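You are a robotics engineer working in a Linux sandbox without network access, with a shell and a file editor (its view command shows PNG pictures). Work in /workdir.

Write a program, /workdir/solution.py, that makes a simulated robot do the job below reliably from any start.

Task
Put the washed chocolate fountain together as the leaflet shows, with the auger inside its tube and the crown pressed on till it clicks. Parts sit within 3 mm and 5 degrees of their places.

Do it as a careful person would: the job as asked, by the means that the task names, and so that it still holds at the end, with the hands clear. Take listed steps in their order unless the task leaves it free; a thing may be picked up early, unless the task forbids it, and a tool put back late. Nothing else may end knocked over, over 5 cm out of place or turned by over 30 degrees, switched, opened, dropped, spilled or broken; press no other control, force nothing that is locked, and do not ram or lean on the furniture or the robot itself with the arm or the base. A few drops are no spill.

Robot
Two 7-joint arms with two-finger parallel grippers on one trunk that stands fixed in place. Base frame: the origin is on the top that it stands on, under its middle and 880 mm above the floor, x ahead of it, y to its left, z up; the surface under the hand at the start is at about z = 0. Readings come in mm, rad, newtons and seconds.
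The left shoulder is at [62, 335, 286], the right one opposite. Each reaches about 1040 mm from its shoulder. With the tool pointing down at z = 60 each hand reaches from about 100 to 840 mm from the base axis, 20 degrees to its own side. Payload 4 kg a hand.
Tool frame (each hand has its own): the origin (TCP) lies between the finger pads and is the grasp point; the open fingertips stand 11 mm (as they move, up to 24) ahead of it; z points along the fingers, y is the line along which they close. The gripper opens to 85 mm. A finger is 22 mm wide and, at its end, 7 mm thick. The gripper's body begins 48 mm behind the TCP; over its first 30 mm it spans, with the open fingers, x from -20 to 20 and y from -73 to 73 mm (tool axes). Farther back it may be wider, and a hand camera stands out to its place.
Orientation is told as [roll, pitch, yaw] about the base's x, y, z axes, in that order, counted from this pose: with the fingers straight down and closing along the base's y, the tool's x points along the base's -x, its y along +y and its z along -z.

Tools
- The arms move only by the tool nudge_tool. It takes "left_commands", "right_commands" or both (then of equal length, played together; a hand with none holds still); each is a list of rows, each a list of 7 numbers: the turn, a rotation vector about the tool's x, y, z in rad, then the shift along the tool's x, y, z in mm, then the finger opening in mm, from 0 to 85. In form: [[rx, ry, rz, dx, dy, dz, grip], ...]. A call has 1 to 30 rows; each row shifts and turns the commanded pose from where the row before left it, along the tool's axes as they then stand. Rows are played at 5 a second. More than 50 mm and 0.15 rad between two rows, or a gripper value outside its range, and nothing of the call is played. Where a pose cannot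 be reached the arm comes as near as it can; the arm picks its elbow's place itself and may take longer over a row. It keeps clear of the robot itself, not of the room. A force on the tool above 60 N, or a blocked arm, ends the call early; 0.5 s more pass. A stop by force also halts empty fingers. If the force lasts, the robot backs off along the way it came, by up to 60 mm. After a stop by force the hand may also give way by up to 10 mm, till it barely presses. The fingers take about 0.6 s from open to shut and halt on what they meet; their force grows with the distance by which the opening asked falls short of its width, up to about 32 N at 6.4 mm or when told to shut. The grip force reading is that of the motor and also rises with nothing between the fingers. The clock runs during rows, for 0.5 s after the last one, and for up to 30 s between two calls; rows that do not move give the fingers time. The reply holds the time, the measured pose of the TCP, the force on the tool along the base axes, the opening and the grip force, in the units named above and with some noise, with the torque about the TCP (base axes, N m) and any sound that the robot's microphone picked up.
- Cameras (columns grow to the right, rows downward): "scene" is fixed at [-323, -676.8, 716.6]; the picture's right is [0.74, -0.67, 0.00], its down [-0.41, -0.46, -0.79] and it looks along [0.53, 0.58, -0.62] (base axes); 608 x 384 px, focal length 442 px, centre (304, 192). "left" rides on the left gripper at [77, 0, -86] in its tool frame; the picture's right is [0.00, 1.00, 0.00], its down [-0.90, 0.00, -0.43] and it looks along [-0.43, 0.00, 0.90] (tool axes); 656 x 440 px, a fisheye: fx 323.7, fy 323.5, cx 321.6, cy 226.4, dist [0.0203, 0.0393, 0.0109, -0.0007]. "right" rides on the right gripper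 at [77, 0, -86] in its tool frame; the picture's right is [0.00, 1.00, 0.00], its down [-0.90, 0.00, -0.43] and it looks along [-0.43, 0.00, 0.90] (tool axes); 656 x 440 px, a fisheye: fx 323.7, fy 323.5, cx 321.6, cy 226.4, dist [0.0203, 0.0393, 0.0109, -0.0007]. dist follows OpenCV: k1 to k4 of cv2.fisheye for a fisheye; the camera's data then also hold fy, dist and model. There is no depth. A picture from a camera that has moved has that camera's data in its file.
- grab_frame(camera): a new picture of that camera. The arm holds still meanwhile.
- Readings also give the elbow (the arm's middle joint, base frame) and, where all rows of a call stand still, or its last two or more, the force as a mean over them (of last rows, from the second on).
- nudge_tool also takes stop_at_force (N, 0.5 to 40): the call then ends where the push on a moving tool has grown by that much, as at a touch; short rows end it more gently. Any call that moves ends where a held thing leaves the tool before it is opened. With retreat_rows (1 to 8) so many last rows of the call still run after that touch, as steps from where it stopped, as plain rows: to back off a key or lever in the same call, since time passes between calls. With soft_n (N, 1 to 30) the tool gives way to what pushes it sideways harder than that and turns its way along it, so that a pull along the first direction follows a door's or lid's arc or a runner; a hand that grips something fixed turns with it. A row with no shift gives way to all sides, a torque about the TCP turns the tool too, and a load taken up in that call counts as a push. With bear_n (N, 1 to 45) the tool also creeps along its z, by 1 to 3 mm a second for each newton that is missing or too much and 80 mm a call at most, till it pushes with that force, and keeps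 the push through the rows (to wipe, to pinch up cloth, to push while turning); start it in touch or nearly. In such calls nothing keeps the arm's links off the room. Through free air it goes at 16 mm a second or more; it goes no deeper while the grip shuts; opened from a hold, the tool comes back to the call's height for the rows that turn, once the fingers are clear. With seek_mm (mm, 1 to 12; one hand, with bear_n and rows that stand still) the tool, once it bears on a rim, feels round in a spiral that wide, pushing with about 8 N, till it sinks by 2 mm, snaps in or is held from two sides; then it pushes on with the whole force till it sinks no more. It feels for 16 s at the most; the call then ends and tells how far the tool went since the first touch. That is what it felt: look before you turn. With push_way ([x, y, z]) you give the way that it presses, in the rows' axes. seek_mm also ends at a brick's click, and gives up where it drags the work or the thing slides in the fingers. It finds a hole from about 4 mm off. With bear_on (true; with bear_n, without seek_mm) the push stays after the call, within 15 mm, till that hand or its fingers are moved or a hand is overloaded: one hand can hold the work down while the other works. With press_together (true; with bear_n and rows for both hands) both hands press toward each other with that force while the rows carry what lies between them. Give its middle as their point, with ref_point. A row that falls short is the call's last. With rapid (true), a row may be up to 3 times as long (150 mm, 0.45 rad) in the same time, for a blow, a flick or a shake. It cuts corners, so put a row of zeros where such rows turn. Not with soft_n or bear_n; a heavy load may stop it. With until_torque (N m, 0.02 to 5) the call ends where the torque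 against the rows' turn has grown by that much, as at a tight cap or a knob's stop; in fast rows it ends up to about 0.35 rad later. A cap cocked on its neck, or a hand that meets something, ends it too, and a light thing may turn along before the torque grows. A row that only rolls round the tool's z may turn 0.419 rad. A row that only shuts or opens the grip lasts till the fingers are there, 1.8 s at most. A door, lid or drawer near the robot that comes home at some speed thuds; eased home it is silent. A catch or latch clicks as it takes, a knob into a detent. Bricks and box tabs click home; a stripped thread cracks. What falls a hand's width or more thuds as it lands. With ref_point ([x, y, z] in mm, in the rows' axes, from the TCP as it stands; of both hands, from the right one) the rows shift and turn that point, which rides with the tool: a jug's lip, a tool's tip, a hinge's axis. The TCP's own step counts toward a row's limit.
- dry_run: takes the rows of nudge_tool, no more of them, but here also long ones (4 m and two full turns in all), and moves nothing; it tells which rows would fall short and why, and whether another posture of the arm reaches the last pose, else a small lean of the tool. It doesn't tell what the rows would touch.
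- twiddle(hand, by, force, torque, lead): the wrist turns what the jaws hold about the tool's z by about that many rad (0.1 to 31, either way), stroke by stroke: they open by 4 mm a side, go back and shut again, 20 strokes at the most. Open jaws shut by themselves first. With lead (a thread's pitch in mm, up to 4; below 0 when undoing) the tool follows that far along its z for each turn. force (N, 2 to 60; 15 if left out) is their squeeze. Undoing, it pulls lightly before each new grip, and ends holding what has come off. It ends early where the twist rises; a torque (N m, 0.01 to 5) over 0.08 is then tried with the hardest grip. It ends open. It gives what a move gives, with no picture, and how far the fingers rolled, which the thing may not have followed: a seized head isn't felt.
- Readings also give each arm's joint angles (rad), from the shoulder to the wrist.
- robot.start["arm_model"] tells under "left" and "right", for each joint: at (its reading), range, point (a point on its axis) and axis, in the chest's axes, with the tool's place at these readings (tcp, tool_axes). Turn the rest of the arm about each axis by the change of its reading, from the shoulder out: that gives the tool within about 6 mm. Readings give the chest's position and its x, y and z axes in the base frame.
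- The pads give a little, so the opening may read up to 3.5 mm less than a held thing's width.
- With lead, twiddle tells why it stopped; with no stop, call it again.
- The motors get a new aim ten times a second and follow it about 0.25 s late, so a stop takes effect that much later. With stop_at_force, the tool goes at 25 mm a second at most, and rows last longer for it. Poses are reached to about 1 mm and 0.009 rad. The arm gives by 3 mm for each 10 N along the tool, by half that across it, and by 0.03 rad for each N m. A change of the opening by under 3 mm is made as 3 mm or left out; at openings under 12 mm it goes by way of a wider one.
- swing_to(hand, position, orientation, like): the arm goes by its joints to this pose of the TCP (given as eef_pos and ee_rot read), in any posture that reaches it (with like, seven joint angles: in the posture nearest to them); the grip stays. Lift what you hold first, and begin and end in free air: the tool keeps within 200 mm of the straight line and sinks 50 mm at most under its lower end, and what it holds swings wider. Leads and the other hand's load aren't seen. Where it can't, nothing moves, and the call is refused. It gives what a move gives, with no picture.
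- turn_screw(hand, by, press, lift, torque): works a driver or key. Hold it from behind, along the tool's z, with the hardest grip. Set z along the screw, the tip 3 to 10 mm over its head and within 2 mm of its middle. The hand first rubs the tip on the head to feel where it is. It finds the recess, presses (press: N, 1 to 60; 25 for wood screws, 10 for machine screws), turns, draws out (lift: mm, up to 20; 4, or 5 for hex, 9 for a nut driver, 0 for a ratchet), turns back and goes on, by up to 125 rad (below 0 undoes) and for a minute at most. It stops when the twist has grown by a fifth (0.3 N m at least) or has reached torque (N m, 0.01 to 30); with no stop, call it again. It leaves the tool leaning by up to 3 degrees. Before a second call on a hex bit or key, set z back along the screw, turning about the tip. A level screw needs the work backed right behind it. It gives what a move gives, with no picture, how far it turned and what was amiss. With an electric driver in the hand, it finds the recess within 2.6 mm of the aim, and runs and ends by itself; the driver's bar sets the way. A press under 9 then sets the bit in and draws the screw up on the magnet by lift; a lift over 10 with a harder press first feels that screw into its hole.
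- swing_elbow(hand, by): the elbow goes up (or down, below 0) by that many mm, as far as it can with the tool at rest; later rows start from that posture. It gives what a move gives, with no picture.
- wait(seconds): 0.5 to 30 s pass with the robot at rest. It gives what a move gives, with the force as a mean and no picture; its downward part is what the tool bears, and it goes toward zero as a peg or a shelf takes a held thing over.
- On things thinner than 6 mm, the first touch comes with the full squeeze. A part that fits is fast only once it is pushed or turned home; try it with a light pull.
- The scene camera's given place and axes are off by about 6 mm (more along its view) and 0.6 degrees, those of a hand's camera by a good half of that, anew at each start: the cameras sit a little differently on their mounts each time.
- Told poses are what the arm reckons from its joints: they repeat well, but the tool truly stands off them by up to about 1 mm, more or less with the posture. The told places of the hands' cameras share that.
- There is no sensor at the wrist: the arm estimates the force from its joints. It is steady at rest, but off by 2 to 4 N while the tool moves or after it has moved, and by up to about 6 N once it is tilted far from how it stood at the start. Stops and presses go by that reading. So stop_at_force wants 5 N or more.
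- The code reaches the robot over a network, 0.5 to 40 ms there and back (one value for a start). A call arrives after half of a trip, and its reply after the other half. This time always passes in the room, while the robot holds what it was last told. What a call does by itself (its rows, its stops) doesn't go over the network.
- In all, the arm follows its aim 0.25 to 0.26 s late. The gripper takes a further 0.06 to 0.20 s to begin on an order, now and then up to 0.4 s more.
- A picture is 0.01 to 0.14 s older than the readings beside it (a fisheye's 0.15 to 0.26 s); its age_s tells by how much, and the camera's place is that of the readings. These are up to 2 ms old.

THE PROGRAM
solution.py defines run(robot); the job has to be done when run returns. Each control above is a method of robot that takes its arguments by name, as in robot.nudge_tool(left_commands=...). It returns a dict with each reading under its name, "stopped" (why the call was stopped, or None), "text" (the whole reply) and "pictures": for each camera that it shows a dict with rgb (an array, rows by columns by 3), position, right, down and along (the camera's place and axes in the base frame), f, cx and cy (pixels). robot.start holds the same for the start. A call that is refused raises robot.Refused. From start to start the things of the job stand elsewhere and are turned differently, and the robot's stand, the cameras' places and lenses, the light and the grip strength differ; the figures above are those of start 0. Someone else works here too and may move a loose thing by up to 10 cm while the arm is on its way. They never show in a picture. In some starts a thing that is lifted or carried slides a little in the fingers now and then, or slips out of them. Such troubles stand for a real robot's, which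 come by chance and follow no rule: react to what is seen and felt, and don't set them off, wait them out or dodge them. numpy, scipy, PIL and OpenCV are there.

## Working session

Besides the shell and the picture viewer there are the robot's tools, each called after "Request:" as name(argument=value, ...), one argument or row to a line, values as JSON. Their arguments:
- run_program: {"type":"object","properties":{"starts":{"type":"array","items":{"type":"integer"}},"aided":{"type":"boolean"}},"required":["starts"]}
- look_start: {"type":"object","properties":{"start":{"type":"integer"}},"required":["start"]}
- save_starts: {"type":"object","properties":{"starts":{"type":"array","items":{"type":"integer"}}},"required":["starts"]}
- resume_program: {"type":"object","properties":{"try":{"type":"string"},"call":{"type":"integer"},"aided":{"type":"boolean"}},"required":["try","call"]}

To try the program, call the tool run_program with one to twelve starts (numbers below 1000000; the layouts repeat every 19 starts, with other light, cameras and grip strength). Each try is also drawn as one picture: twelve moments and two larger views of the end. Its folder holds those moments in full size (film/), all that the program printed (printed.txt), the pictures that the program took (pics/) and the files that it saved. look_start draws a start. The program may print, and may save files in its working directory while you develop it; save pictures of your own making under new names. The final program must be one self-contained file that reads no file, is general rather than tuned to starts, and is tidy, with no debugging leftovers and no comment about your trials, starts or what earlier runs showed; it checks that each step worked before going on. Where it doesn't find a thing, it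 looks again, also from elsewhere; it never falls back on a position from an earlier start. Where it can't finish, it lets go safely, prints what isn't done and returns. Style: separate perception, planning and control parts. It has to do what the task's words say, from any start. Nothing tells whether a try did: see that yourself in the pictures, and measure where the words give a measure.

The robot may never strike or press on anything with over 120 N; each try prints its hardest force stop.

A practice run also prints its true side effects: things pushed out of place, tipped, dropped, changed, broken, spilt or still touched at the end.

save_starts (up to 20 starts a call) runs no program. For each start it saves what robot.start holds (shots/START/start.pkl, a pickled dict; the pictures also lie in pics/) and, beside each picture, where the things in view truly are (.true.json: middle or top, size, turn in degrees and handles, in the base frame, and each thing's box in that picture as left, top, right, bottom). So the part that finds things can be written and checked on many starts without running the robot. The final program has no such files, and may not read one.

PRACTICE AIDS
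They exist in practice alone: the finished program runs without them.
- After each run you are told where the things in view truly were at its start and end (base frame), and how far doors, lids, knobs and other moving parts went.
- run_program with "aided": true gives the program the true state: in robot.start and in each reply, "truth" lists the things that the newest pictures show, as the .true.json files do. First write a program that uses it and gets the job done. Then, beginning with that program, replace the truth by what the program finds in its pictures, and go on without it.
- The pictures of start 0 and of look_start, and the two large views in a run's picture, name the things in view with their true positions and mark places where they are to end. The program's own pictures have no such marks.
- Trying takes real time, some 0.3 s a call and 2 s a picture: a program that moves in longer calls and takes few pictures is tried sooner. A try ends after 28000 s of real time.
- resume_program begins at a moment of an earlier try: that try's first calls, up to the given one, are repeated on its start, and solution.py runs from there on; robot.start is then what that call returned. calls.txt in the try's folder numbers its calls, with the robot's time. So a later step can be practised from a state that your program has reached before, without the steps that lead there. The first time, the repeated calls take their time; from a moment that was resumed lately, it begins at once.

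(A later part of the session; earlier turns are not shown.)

```bash
cd /workdir; ls; wc -l src/*.py; cat build.sh; cat src/00_head.py src/10_shapes.py src/11_kit.py
```

```text
build.sh
dev
lib.py
mont.py
pics
runs
shots
solution.py
src
start0
truth.py
v
   86 src/00_head.py
  126 src/10_shapes.py
   33 src/11_kit.py
  190 src/20_camera.py
  158 src/30_find.py
  238 src/40_kin.py
   35 src/45_plan.py
  125 src/60_hand.py
  991 total
#!/bin/sh
cd /workdir; cat src/*.py > lib.py
"""Put a chocolate fountain together with two arms.

The leaflet's order: bowl on the motor base, auger on the drive pin, tube over the auger, then
spacer collar, large, middle and small tier over the tube, and the crown pressed on its top.

Every part is a body of revolution.  Its pose is found by fitting its outline to the edges in the
hand cameras' pictures.  All lengths are in mm, angles in rad, places in the robot's base frame.
"""
import itertools
import time
from dataclasses import dataclass, field, replace

import cv2
import numpy as np
from scipy.spatial.transform import Rotation

# ======================================================================================
# Geometry
# ======================================================================================

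UP = np.array([0.0, 0.0, 1.0])
TOOL_DOWN = np.diag([-1.0, 1.0, -1.0])      # the tool's axes at roll = pitch = yaw = 0


def norm(v):
    return np.sqrt(np.sum(np.square(v), axis=-1))


def unit(v):
    return v / np.maximum(norm(v), 1e-9)[..., None]


def angle_between(a, b):
    return np.arccos(np.clip(np.sum(a * b, axis=-1), -1.0, 1.0))


def turn(vector):
    """Rotation matrices for rotation vectors of any batch shape."""
    vector = np.asarray(vector, float)
    return Rotation.from_rotvec(vector.reshape(-1, 3)).as_matrix().reshape(vector.shape + (3,))


def turn_vector(matrix):
    """Rotation vectors for rotation matrices of any batch shape."""
    return Rotation.from_matrix(matrix.reshape(-1, 3, 3)).as_rotvec().reshape(matrix.shape[:-1])


def transposed(matrix):
    return np.swapaxes(matrix, -1, -2)


def apply(matrix, vector):
    return (matrix @ vector[..., None])[..., 0]


def basis(axis):
    """A frame (columns) whose z is the given axis."""
    x, y, z = map(float, axis)
    sign = 1.0 if z >= 0 else -1.0
    a = -1 / (sign + z)
    return np.array([[1 + sign * x * x * a, x * y * a, x],
                     [sign * x * y * a, sign + y * y * a, y],
                     [-sign * x, -y, z]])


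def shortest_turn(a, b):
    """The least rotation that takes direction a to direction b."""
    return turn(unit(np.cross(a, b)) * angle_between(a, b)[..., None])


def heading(azimuth):
    azimuth = np.asarray(azimuth, float)
    return np.stack([np.cos(azimuth), np.sin(azimuth), np.zeros_like(azimuth)], axis=-1)


def tool_axes(toward, up, lean):
    """Tool frame that points against `up`, leant by `lean` to `toward`, the camera's side."""
    c, s = np.cos(lean)[..., None], np.sin(lean)[..., None]
    x, z = toward * c + up * s, toward * s - up * c
    return np.stack([x, np.cross(z, x), z], axis=-1)


def fingertip(opening):
    """How far the fingertips stand ahead of the TCP; the fingers swing on 57 mm links."""
    return np.sqrt(57.15 ** 2 - (np.asarray(opening) / 2 - 5.3) ** 2) - 33.0


# ======================================================================================
# The parts
# ======================================================================================

UNSEEN, ROUND, SHARP = 0, 1, 2      # how a corner of a section shows in a picture


class Shape:
    """A body of revolution, given by its section: (radius, height, look), counter-clockwise."""

    CELL, BORDER = 0.25, 12.0

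    def __init__(self, name, section, **traits):
        self.name, self.reversible, self.sketches = name, False, {}
        self.__dict__.update(traits)
        table = np.array(section, float)
        self.corners, self.looks = table[:, :2], table[:, 2].astype(int)
        self.sides = np.roll(self.corners, -1, axis=0) - self.corners
        self.normals = unit(self.sides[:, ::-1] * [1, -1])
        self.radius, self.height = self.corners.max(axis=0)
        size = np.ceil([(self.height + 2 * self.BORDER) / self.CELL,
                        (self.radius + self.BORDER) / self.CELL]).astype(int)
        solid = np.zeros(size, np.uint8)
        outline = np.round((self.corners + [0, self.BORDER]) / self.CELL).astype(np.int32)
        cv2.fillPoly(solid, [outline], 1)
        self.field = self.CELL * (cv2.distanceTransform(1 - solid, cv2.DIST_L2, 5)
                                  - cv2.distanceTransform(solid, cv2.DIST_L2, 5))

    def distance(self, r, z):
        """Signed distance from the body, at radius r and height z of its own frame."""
        inner_r = np.minimum(r, self.radius + self.BORDER - 1)
        inner_z = np.clip(z, 1 - self.BORDER, self.height + self.BORDER - 1)
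        near = self.field[((inner_z + self.BORDER) / self.CELL + 0.5).astype(int),
                          (inner_r / self.CELL + 0.5).astype(int)]
        beyond = np.hypot(np.maximum(r - self.radius, 0), np.maximum(np.maximum(-z, z - self.height), 0))
        return np.where((r == inner_r) & (z == inner_z), near,
                        np.maximum(beyond, np.hypot(near, np.hypot(r - inner_r, z - inner_z))))

    def hides(self, points, eye):
        """Whether the body lies between each point and the eye (all in its own frame)."""
        way = unit(eye - points)
        travelled = np.full(len(points), 0.8)
        hidden = np.zeros(len(points), bool)
        for _ in range(36):
            p = points + way * travelled[:, None]
            gap = self.distance(np.hypot(p[:, 0], p[:, 1]), p[:, 2])
            hidden |= gap < -0.55
            travelled += np.maximum(gap, 0.7 + 0.03 * travelled)
        return hidden

    def edges(self, eye, spacing):
        """Points and tangents of the edges that the eye sees, and the corner that each is of."""
        eye_r, eye_azimuth = np.hypot(eye[0], eye[1]), np.arctan2(eye[1], eye[0])
        points, tangents, labels = [], [], []
        for i in np.flatnonzero(self.looks):
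            r, z = self.corners[i]
            azimuth = np.linspace(0, 2 * np.pi, int(np.clip(6.3 * r / spacing, 12, 110)), endpoint=False)
            out = eye_r * np.cos(azimuth - eye_azimuth) - r
            before, after = (n[0] * out + n[1] * (eye[2] - z) > 0 for n in self.normals[[i - 1, i]])
            azimuth = azimuth[before | after if self.looks[i] == SHARP else before != after]
            points.append(r * heading(azimuth) + z * UP)
            tangents.append(heading(azimuth + np.pi / 2))
            labels.append(np.full(len(azimuth), i))
        for i in np.flatnonzero((self.normals[:, 0] > 0.5) & (norm(self.sides) > 5)):
            (r, z), (n_r, n_z) = self.corners[i], self.normals[i]
            cosine = (r - n_z * (eye[2] - z) / n_r) / max(eye_r, 1e-6)
            if abs(cosine) >= 1:
                continue
            seen_length = norm(self.sides[i]) * eye_r / norm(eye - z * UP)
            count = max(1, int(seen_length / spacing))
            line = self.corners[i] + ((np.arange(count) + 0.5) / count)[:, None] * self.sides[i]
            for out in heading(eye_azimuth + np.arccos(cosine) * np.array([1, -1])):
                points.append(line[:, :1] * out + line[:, 1:] * UP)
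                tangents.append(np.tile(unit(self.sides[i, 0] * out + self.sides[i, 1] * UP), (count, 1)))
                labels.append(np.full(count, len(self.corners) + i))
        points, tangents, labels = map(np.concatenate, (points, tangents, labels))
        seen = ~self.hides(points, eye)
        return points[seen], tangents[seen], labels[seen]

    def sketch(self, eye):
        """Some 40 edge points and tangents for about this eye, kept for use in a search."""
        offset = eye - self.height / 2 * UP
        key = round(float(angle_between(unit(offset), UP)) / 0.1), round(4 * np.log(norm(offset)))
        if key not in self.sketches:
            like = np.exp(key[1] / 4) * np.array([np.sin(0.1 * key[0]), 0, np.cos(0.1 * key[0])])
            points, tangents, _ = self.edges(like + self.height / 2 * UP, 2.0)
            self.sketches[key] = np.array([points, tangents])[:, np.linspace(0, len(points) - 1, 44).astype(int)]
        c, s = unit(eye[:2] + 1e-6)
        return self.sketches[key] @ np.array([[c, s, 0], [-s, c, 0], [0, 0, 1]])


@dataclass
class Body:
    """A part at a pose: the middle of its foot and its axis."""
    shape: Shape
    foot: np.ndarray
    axis: np.ndarray = field(default_factory=UP.copy)
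    score: float = 0.0

    def at(self, height):
        return self.foot + self.axis * height

    @property
    def middle(self):
        return self.at(self.shape.height / 2)

    @property
    def top(self):
        return self.at(self.shape.height)

    @property
    def tilt(self):
        return float(angle_between(self.axis, UP))

    def local(self, points):
        return (points - self.foot) @ basis(self.axis)

    def distance(self, points):
        offset = points - self.foot
        z = offset @ self.axis
        return self.shape.distance(np.sqrt(np.maximum(np.sum(offset * offset, axis=-1) - z * z, 0)), z)

    def moved(self, rotation, shift):
        return replace(self, foot=rotation @ self.foot + shift, axis=rotation @ self.axis)



def tier(name, seat, dome):
    """A tier: a dome, given from its rim inward, under the hub that it is gripped by."""
    hub = [(21.2, 18.5, SHARP), (21, 29.8, SHARP), (17.3, 29.5, SHARP)]
    return Shape(name, [(17.3, 0, UNSEEN), *dome, *hub], seat=seat, guide=TUBE, entry=201, width=42,
                 depths=(9.5,), lean=0.4)


# seat: height of the part's foot in the fountain.  guide: the part whose axis it is lined up with.
# entry: height at which it meets the fountain.  width, depths: across what, and how far down from
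# its top, the fingers take it.  lean: the best angle between the hand and its axis.
BASE = Shape("motor base", [(0, 0, UNSEEN), (70, 0, UNSEEN), (70, 1.5, ROUND), (64.2, 49, ROUND), (62.4, 52, ROUND),
                            (58.8, 55, ROUND), (8.8, 55, SHARP), (8.8, 59.3, SHARP), (3.9, 60, UNSEEN),
                            (3.9, 79, SHARP), (0, 80, UNSEEN)], seat=0)
BOWL = Shape("bowl", [(9, 0, UNSEEN), (52, 0, UNSEEN), (78.5, 18, UNSEEN), (83.8, 31, UNSEEN), (82, 32.3, SHARP),
                      (76.3, 20.2, SHARP), (51.2, 4, SHARP), (21.1, 4, SHARP), (21.1, 23.4, SHARP),
                      (17.3, 23.4, SHARP), (17.3, 4, UNSEEN), (9, 4, SHARP)],
             seat=55, guide=BASE, entry=80, width=42, depths=(25,), lean=0.3)
AUGER = Shape("auger", [(0, 0, UNSEEN), (11.7, 0, SHARP), (11.7, 20, UNSEEN), (11.9, 22, UNSEEN), (11.9, 114, UNSEEN),
                        (7.1, 117, UNSEEN), (7.1, 135, SHARP), (0, 135, UNSEEN)],
              seat=60, guide=BOWL, entry=80, width=14, depths=(15,), lean=0.2)
TUBE = Shape("tube", [(13.2, 0, SHARP), (16.3, 0, SHARP), (16.3, 142, SHARP), (13.2, 142, SHARP)],
             seat=59, guide=BOWL, entry=195, width=32, depths=(36, 70), lean=0.4, reversible=True)
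COLLAR = Shape("spacer collar", [(17.2, 0.5, SHARP), (21.2, 0, SHARP), (21, 19.6, SHARP), (17.5, 19.6, SHARP)],
               seat=79, guide=TUBE, entry=201, width=42, depths=(16,), lean=0.6, reversible=True)
LARGE = tier("large tier", 99, [(60, 0, UNSEEN), (60, 1, SHARP), (55.6, 8.8, SHARP), (40, 17, ROUND)])
MIDDLE = tier("middle tier", 129, [(48, 0, UNSEEN), (47.9, 1, SHARP), (45, 8.5, SHARP), (35.7, 16, ROUND)])
SMALL = tier("small tier", 159, [(35.6, 0, UNSEEN), (35.5, 1, SHARP), (34.3, 8, ROUND), (29.4, 16, SHARP)])
CROWN = Shape("crown", [(17, 0, UNSEEN), (21.1, 0, SHARP), (20.5, 12, UNSEEN), (25, 20, UNSEEN), (25, 22.4, SHARP),
                        (23, 22.7, SHARP), (13, 13.2, SHARP), (13, 12, UNSEEN), (17, 12, UNSEEN)],
              seat=189, guide=TUBE, entry=201, width=50, depths=(16,), lean=0.2)
ORDER = (BOWL, AUGER, TUBE, COLLAR, LARGE, MIDDLE, SMALL, CROWN)
```

```bash
cd /workdir; cat src/20_camera.py src/30_find.py
```

```text
# ======================================================================================
# Perception: pictures and the fitting of outlines
# ======================================================================================

class Mount:
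    """How a hand's camera truly sits, against its told place: shift and turn in its own axes."""

    SPREAD = np.array([3.0, 3.0, 6.0, 0.006, 0.006, 0.006])

    def __init__(self):
        self.error = np.zeros(6)


class Shot:
    """One picture of a hand's camera, with the pose and opening of that hand."""

    def __init__(self, picture, mount, tcp, axes, opening):
        self.picture, self.mount, self.tcp, self.axes = picture, mount, tcp, axes
        self.told_axes = np.column_stack([picture[k] for k in ("right", "down", "along")])
        self.told_eye = np.asarray(picture["position"], float)
        self.rgb = cv2.GaussianBlur(np.asarray(picture["rgb"], np.float32), (0, 0), 0.7)
        self.grad_u = cv2.Scharr(self.rgb, -1, 1, 0, scale=1 / 32)
        self.grad_v = cv2.Scharr(self.rgb, -1, 0, 1, scale=1 / 32)
        grain = np.percentile(np.sqrt(np.mean(self.grad_u ** 2 + self.grad_v ** 2, axis=2)), 30)
        self.faint = 1.1 * grain + 0.012 * cv2.GaussianBlur(self.rgb.mean(axis=2), (0, 0), 2.0)
        self.free = self._free_of_fingers(opening)
        self.brightness = np.median(self.rgb.mean(axis=2)[self.free])

    @property
    def frame(self):
        return self.told_axes @ cv2.Rodrigues(self.mount.error[3:])[0]

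    @property
    def eye(self):
        return self.told_eye + self.told_axes @ self.mount.error[:3]

    def project(self, points):
        """Pixels of points in the base frame, through the fisheye lens."""
        p = (points - self.eye.astype(points.dtype)) @ self.frame.astype(points.dtype)
        r = np.maximum(np.hypot(p[..., 0], p[..., 1]), 1e-6)
        theta = np.arctan2(r, p[..., 2])
        square = np.minimum(theta * theta, 2.5)
        k1, k2, k3, k4 = map(float, self.picture["dist"])
        scale = theta * (1 + square * (k1 + square * (k2 + square * (k3 + square * k4)))) / r
        return np.stack([self.picture["cx"] + self.picture["f"] * p[..., 0] * scale,
                         self.picture["cy"] + self.picture["fy"] * p[..., 1] * scale], axis=-1)

    def _free_of_fingers(self, opening):
        free = np.zeros(self.rgb.shape[:2], np.uint8)
        free[3:-3, 3:-3] = 1
        half, tip = opening / 2, fingertip(opening)
        blocks = [((-12, 12), (half - 1, half + 9), (tip - 40, tip + 1)),
                  ((-11, 11), (half, half + 15), (tip - 40, tip - 12)),
                  ((-19, 19), (half - 3, half + 30), (tip - 62, tip - 38)),
                  ((-19, 19), (half + 10, half / 2 + 56), (-70, tip - 52)),
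                  ((-20, 20), (0, 73), (-75, -51))]
        for (xs, ys, zs), sign in itertools.product(blocks, (1, -1)):
            corners = np.array(list(itertools.product(xs, np.linspace(*ys, 4) * sign, zs)), float)
            pixels = self.project(self.tcp + corners @ self.axes.T)
            cv2.fillConvexPoly(free, cv2.convexHull(np.round(pixels).astype(np.int32)), 0)
        return cv2.erode(free, np.ones((5, 5), np.uint8)).astype(bool)

    def index(self, pixels):
        rows, columns = self.free.shape
        return (np.clip(pixels[..., 1] + 0.5, 0, rows - 1).astype(np.int32),
                np.clip(pixels[..., 0] + 0.5, 0, columns - 1).astype(np.int32))

    def shows(self, points):
        return self.free[self.index(self.project(points))]

    def edges_across(self, pixels, normals, reach):
        """Offsets along each normal, and the strength (0 to 1) of the edge that peaks at each."""
        steps = np.arange(-reach - 0.5, reach + 0.6, 0.5)
        where = (pixels[:, None] + steps[:, None] * normals[:, None]).astype(np.float32)
        g_u, g_v, faint = (cv2.remap(image, where, None, cv2.INTER_CUBIC)
                           for image in (self.grad_u, self.grad_v, self.faint))
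        n_u, n_v = normals[:, 0, None, None], normals[:, 1, None, None]
        across = np.sqrt(np.mean((g_u * n_u + g_v * n_v) ** 2, axis=2))
        along = np.sqrt(np.mean((g_v * n_u - g_u * n_v) ** 2, axis=2))
        left, mid, right = across[:, :-2], across[:, 1:-1], across[:, 2:]
        peak = (mid >= left) & (mid > right)
        offset = steps[1:-1] + 0.25 * (right - left) / np.maximum(2 * mid - left - right, 1e-6) * peak
        contrast = (mid / np.maximum(faint[:, 1:-1], 0.1)) ** 2
        aligned = 1 / (1 + (along[:, 1:-1] / (0.4 * mid + 1e-6)) ** 4)
        return offset, peak * aligned * contrast / (contrast + 3.0)


class Sighting:
    """The edge points of one body that one picture should show."""

    def __init__(self, body, shot, others=()):
        self.shot = shot
        range_ = norm(body.middle - shot.eye)
        self.points, self.tangents, self.labels = body.shape.edges(body.local(shot.eye), range_ / 110)
        world = body.foot + self.points @ basis(body.axis).T
        seen = shot.shows(world)
        for other in others:
            if seen.any() and norm(np.cross(other.middle - shot.eye, unit(body.middle - shot.eye))) < 190:
                seen &= ~other.shape.hides(other.local(world), other.local(shot.eye))
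        self.points, self.tangents, self.labels = self.points[seen], self.tangents[seen], self.labels[seen]
        self.share = float(seen.mean()) if len(seen) else 0.0

    def match(self, body, shift, blur):
        """For each point: its place, how its pixel crosses the edge as it moves, miss, weight."""
        frame = basis(body.axis)
        world = body.foot + self.points @ frame.T - shift
        pixels = self.shot.project(world)
        slope = np.stack([self.shot.project(world + 0.1 * e) - pixels for e in np.eye(3)], axis=-1) / 0.1
        along = unit(apply(slope, self.tangents @ frame.T))
        normals = along[:, ::-1] * [1, -1]
        offset, strength = self.shot.edges_across(pixels, normals, np.ceil(2.5 * blur))
        pull = strength * np.exp(-0.5 * (offset / blur) ** 2)
        total = pull.sum(axis=1)
        miss = (pull * offset).sum(axis=1) / np.maximum(total, 1e-6)
        return world, apply(transposed(slope), normals), miss, pull.max(axis=1)


def near(body, sideways, upward, tilt):
    """A prior that holds a body near its present pose, with these standard deviations."""
    spread = np.array([sideways, sideways, upward])
    return lambda b: np.r_[(b.middle - body.middle) / spread, (b.axis - body.axis) / tilt]


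def nudged(body, step):
    """The body shifted by step[:3] and turned about its middle by step[3:]."""
    axis = unit(body.axis + basis(body.axis)[:, :2] @ step[3:5])
    return replace(body, foot=body.middle + step[:3] - axis * body.shape.height / 2, axis=axis)


FINE = (1.6, 1.3, 1.0, 1.0, 0.8, 0.8)
COARSE = (4.0, 3.5, 3.0, 2.5, 2.0) + FINE


def fit(bodies, priors, shots, blurs=COARSE, others=(), calibrate=False):
    """Fit the bodies' outlines to the edges in the shots; with calibrate, the cameras' mounts too.

    Each shot but the last may stand off its told place a little, as the arm's readings do.
    Returns the bodies, each with the share of its edges that were found as its score.
    """
    bodies = list(bodies)
    mounts = list({id(s.mount): s.mount for s in shots}.values()) if calibrate else []
    first_shot = 5 * len(bodies)
    first_mount = first_shot + 3 * len(shots)
    size = first_mount + 6 * len(mounts)
    shifts = np.zeros((len(shots), 3))
    play = np.repeat([0.5] * (len(shots) - 1) + [0.5 if calibrate else 0.01], 3)
    for round_, blur in enumerate(blurs):
        if round_ % 4 == 0:
            sightings = [(i, j, Sighting(body, shot, [*others, *bodies[:i], *bodies[i + 1:]]))
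                         for i, body in enumerate(bodies) for j, shot in enumerate(shots)
                         if angle_between(unit(body.middle - shot.eye), shot.frame[:, 2]) < 1.2]
            sightings = [entry for entry in sightings if len(entry[2].points) >= 8]
        normal, gradient = np.zeros((size, size)), np.zeros(size)
        found, expected = np.zeros(len(bodies)), np.zeros(len(bodies))

        def add(columns, jacobian, miss, weight):
            weighted = jacobian.T * weight
            normal[np.ix_(columns, columns)] += weighted @ jacobian
            gradient[columns] += weighted @ miss

        for i, j, sighting in sightings:
            body, shot = bodies[i], shots[j]
            world, slope, miss, weight = sighting.match(body, shifts[j], blur)
            lever = np.cross(world - body.middle, slope)
            blocks = [slope, lever @ np.cross(body.axis, basis(body.axis)[:, :2].T).T, -slope]
            columns = [*range(5 * i, 5 * i + 5), *range(first_shot + 3 * j, first_shot + 3 * j + 3)]
            if calibrate:
                blocks += [-slope @ shot.frame, -np.cross(world - shot.eye, slope) @ shot.frame]
                k = first_mount + 6 * mounts.index(shot.mount)
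                columns += range(k, k + 6)
            add(columns, np.hstack(blocks), miss, weight * min(1, 40 / len(weight)) / (1.0 + blur ** 2))
            found[i] += weight.sum()
            expected[i] += len(weight)
        for i, (body, prior) in enumerate(zip(bodies, priors)):
            value = prior(body)
            jacobian = np.column_stack([prior(nudged(body, 1e-4 * e)) - value for e in np.eye(5)]) / 1e-4
            add(list(range(5 * i, 5 * i + 5)), jacobian, -value, 1.0)
        add(list(range(first_shot, first_mount)), np.eye(len(play)), -shifts.ravel(), play ** -2)
        for k, mount in enumerate(mounts):
            add(list(range(first_mount + 6 * k, first_mount + 6 * k + 6)), np.eye(6), -mount.error,
                Mount.SPREAD ** -2)
        step = np.linalg.solve(normal + 1e-6 * np.eye(size), gradient)
        bodies = [replace(nudged(body, step[5 * i:5 * i + 5]), score=found[i] / (expected[i] + 12))
                  for i, body in enumerate(bodies)]
        shifts += step[first_shot:first_mount].reshape(-1, 3)
        for k, mount in enumerate(mounts):
            mount.error = mount.error + step[first_mount + 6 * k:first_mount + 6 * k + 6]
    return bodies



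# ======================================================================================
# Perception: finding the parts
# ======================================================================================

SUPPORTS = (0.0, 8.0)                            # the counter, and a board on it
COUNTER = np.array([[100.0, -675.0], [505.0, 675.0]])
SURE, LIKELY = 0.5, 0.33                         # shares of a part's edges that have to be found


class Overhead:
    """A shot redrawn as if its camera looked straight down, with its edges sorted by direction."""

    SCALE, DIRECTIONS = 0.62, 8                  # pixels to a mm on the counter

    def __init__(self, shot):
        self.eye = shot.eye
        self.half = int(1.35 * self.eye[2] * self.SCALE)
        span = np.arange(-self.half, self.half + 1) / self.SCALE
        x, y = np.meshgrid(self.eye[0] + span, self.eye[1] + span, indexing="ij")
        pixels = shot.project(np.stack([x, y, np.zeros_like(x)], axis=-1).astype(np.float32))
        smooth = cv2.GaussianBlur(shot.rgb, (0, 0), 0.3 * shot.picture["f"] / (self.eye[2] * self.SCALE))
        rgb, faint = (cv2.remap(image, pixels, None, cv2.INTER_LINEAR) for image in (smooth, shot.faint))
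        self.free = shot.free[shot.index(pixels)]
        g_x, g_y = (cv2.Scharr(rgb, -1, *order, scale=1 / 32) for order in ((0, 1), (1, 0)))
        xx, xy, yy = ((a * b).mean(axis=2) for a, b in ((g_x, g_x), (g_x, g_y), (g_y, g_y)))
        layers = []
        for c, s, _ in heading(np.arange(self.DIRECTIONS) * np.pi / self.DIRECTIONS).tolist():
            across = c * c * xx + 2 * c * s * xy + s * s * yy
            step = np.rint([c, s]).astype(int)
            ridge = (across >= np.roll(across, step, (0, 1))) & (across >= np.roll(across, -step, (0, 1)))
            aligned = 1 / (1 + ((xx + yy - across) / (0.16 * across + 1e-6)) ** 2)
            strength = ridge * self.free * aligned * across / (across + 3 * faint ** 2 + 0.03)
            wide = cv2.GaussianBlur(cv2.dilate(strength, np.ones((3, 3))), (0, 0), 0.8)
            layers.append((wide - cv2.blur(wide, (21, 21))) * self.free)
        self.edges = np.pad(np.array(layers, np.float32), ((0, 0), (1, 1), (1, 1)))

    def pixels(self, points):
        return (points[..., :2] - self.eye[:2]) * self.SCALE * self.eye[2] / (self.eye[2] - points[..., 2:])

    def shows(self, point):
        pixel = self.pixels(point)
        return bool(np.abs(pixel).max() < self.half and self.free[tuple((pixel + self.half).astype(int))])

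    def evidence(self, body, offsets):
        """How well the outline lies on edges, on all four sides, shifted by each pair of the offsets."""
        points, tangents = body.shape.sketch(body.local(self.eye))
        frame = basis(body.axis)
        points = body.foot + points @ frame.T
        pixels, (foot, top) = self.pixels(points), self.pixels(np.array([body.foot, body.top]))
        normals = (self.pixels(points + 0.1 * tangents @ frame.T) - pixels)[:, ::-1] * [1, -1]
        normals[np.sum(normals * (pixels - (foot + top) / 2), axis=1) < 0] *= -1
        angles = np.arctan2(normals[:, 1], normals[:, 0])
        sides = np.rint((angles - np.arctan2(*(top - foot)[::-1])) * 2 / np.pi) % 4 == np.arange(4)[:, None]
        layers = np.rint(angles / np.pi * self.DIRECTIONS).astype(np.int32) % self.DIRECTIONS
        zoom = self.SCALE * self.eye[2] / np.maximum(self.eye[2] - points[:, 2], 30)
        size = self.edges.shape[1]
        x, y = (np.clip(pixels[:, k, None] + zoom[:, None] * offsets + self.half + 1.5, 0, size - 1)
                .astype(np.int32) for k in (0, 1))
        met = self.edges.take(((layers[:, None] * size + x) * size)[:, :, None] + y[:, None, :])
        by_side = (sides / (sides.sum(axis=1, keepdims=True) + 1)).astype(np.float32) @ met.reshape(len(x), -1)
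        return np.sqrt(np.maximum(by_side, 0)).mean(axis=0).reshape(met.shape[1:]) ** 2


def rested(shape, tilt, azimuth, support):
    """The shape with this tilt, its middle over the origin and its lowest point on the support."""
    axis = heading(azimuth) * np.sin(tilt) + UP * np.cos(tilt)
    lowest = np.min(shape.corners[:, 1] * np.cos(tilt) - shape.corners[:, 0] * np.sin(tilt))
    return Body(shape, (support - lowest) * UP - axis * [1, 1, 0] * shape.height / 2, axis)


def attitudes(shape, odd):
    """The ways in which a part may rest: upright, or else tipped over an edge or lying."""
    if not odd:
        return [rested(shape, 0.0, 0.0, support) for support in SUPPORTS]
    if shape.height > 2 * shape.radius:
        tilts, count = ((np.pi / 2, 0.0), (1.3, 4.0)), 64
    else:
        tilts, count = ((0.16, 0.0), (0.33, 0.0)), 8
    return [rested(shape, tilt, azimuth, support) for tilt, support in tilts
            for azimuth in np.arange(count) * 2 * np.pi / count
            if not (shape.reversible and tilt == np.pi / 2 and azimuth >= np.pi)]


def guesses(poses, overheads, area, count):
    """Where in the area bodies in these attitudes match the pictures best."""
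    cell, step = 81.0, 2.25
    offsets = np.arange(-cell / 2, cell / 2, step)
    found = []
    for x, y in itertools.product(*(np.arange(low + cell / 2, high + cell / 2, cell) for low, high in area.T)):
        corners = np.array([x, y, 20.0]) + heading(np.arange(4) * np.pi / 2 + np.pi / 4) * cell / 2
        views = [view for view in overheads if any(map(view.shows, corners))]
        if not views:
            continue
        bodies = [pose.moved(np.eye(3), [x, y, 0]) for pose in poses]
        scores = np.array([sum(view.evidence(body, offsets) for view in views) for body in bodies])
        best = scores.max(axis=0) / (len(views) + 1)
        for i, j in np.argwhere(best == cv2.dilate(best, np.ones((11, 11)))):
            body = bodies[scores[:, i, j].argmax()]
            found.append(replace(body, foot=body.foot + [offsets[i], offsets[j], 0], score=best[i, j]))
    chosen = []
    for body in sorted(found, key=lambda b: -b.score):
        if len(chosen) < count and all(norm(body.middle - other.middle) > 15 for other in chosen):
            chosen.append(body)
    return chosen


def levelled(body):
    """The body set exactly upright or flat on a support if it nearly is so; else None."""
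    for tilt, support in itertools.product((0.0, np.pi / 2), SUPPORTS):
        pose = rested(body.shape, tilt, np.arctan2(body.axis[1], body.axis[0]), support)
        if abs(body.tilt - tilt) < 0.09 and abs(body.middle[2] - pose.middle[2]) <= 4:
            return pose.moved(np.eye(3), body.middle * [1, 1, 0])
    return None


def resting_prior(body):
    """A prior for a body that rests flat: free to shift and turn on its support, and no more."""
    if body.tilt < 0.01:
        return near(body, 10, 0.3, 0.003)
    return near(body, 10, 0.3, np.array([0.2, 0.2, 0.003]))


def refine(body, shots, others=(), blurs=COARSE):
    """The pose of a loose part that the shots show, from a pose near it."""
    free, = fit([body], [near(body, 10, 4, 0.15)], shots, blurs, others)
    options = [replace(free, score=free.score - 0.04)]
    for level in filter(None, (levelled(body), levelled(free))):
        options += fit([level], [resting_prior(level)], shots, blurs, others)
    return max(options, key=lambda b: b.score)


def clashes(body, other):
    """Whether two loose parts could not both be where they seem to be."""
    if max(body.tilt, other.tilt) < 0.7:
        return norm((body.middle - other.middle)[:2]) < max(body.shape.radius, other.shape.radius)
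    return other.distance(body.at(np.linspace(0, body.shape.height, 12)[:, None])).min() < 4


def tone(body, shots):
    """How bright a long part looks along its axis, against the pictures as a whole."""
    points = body.at(np.linspace(0.12, 0.88, 16)[:, None] * body.shape.height)
    shares = [shot.rgb[shot.index(shot.project(points))].mean(axis=1)[shot.shows(points)] / shot.brightness
              for shot in shots]
    return np.percentile(np.concatenate(shares), 20) if sum(map(len, shares)) else 0.0


def find(shape, shots, overheads, others, area=COUNTER):
    """Poses of a loose part that the shots speak for, best first."""
    found = []
    for odd in (False, True):
        if any(body.score > SURE for body in found):
            break
        rough = [body for body in guesses(attitudes(shape, odd), overheads, area, 12)
                 if not any(clashes(body, other) for other in others)]
        found += [refine(body, shots, others) for body in rough[:3]]
    return sorted((b for b in found if not any(clashes(b, other) for other in others)), key=lambda b: -b.score)
```

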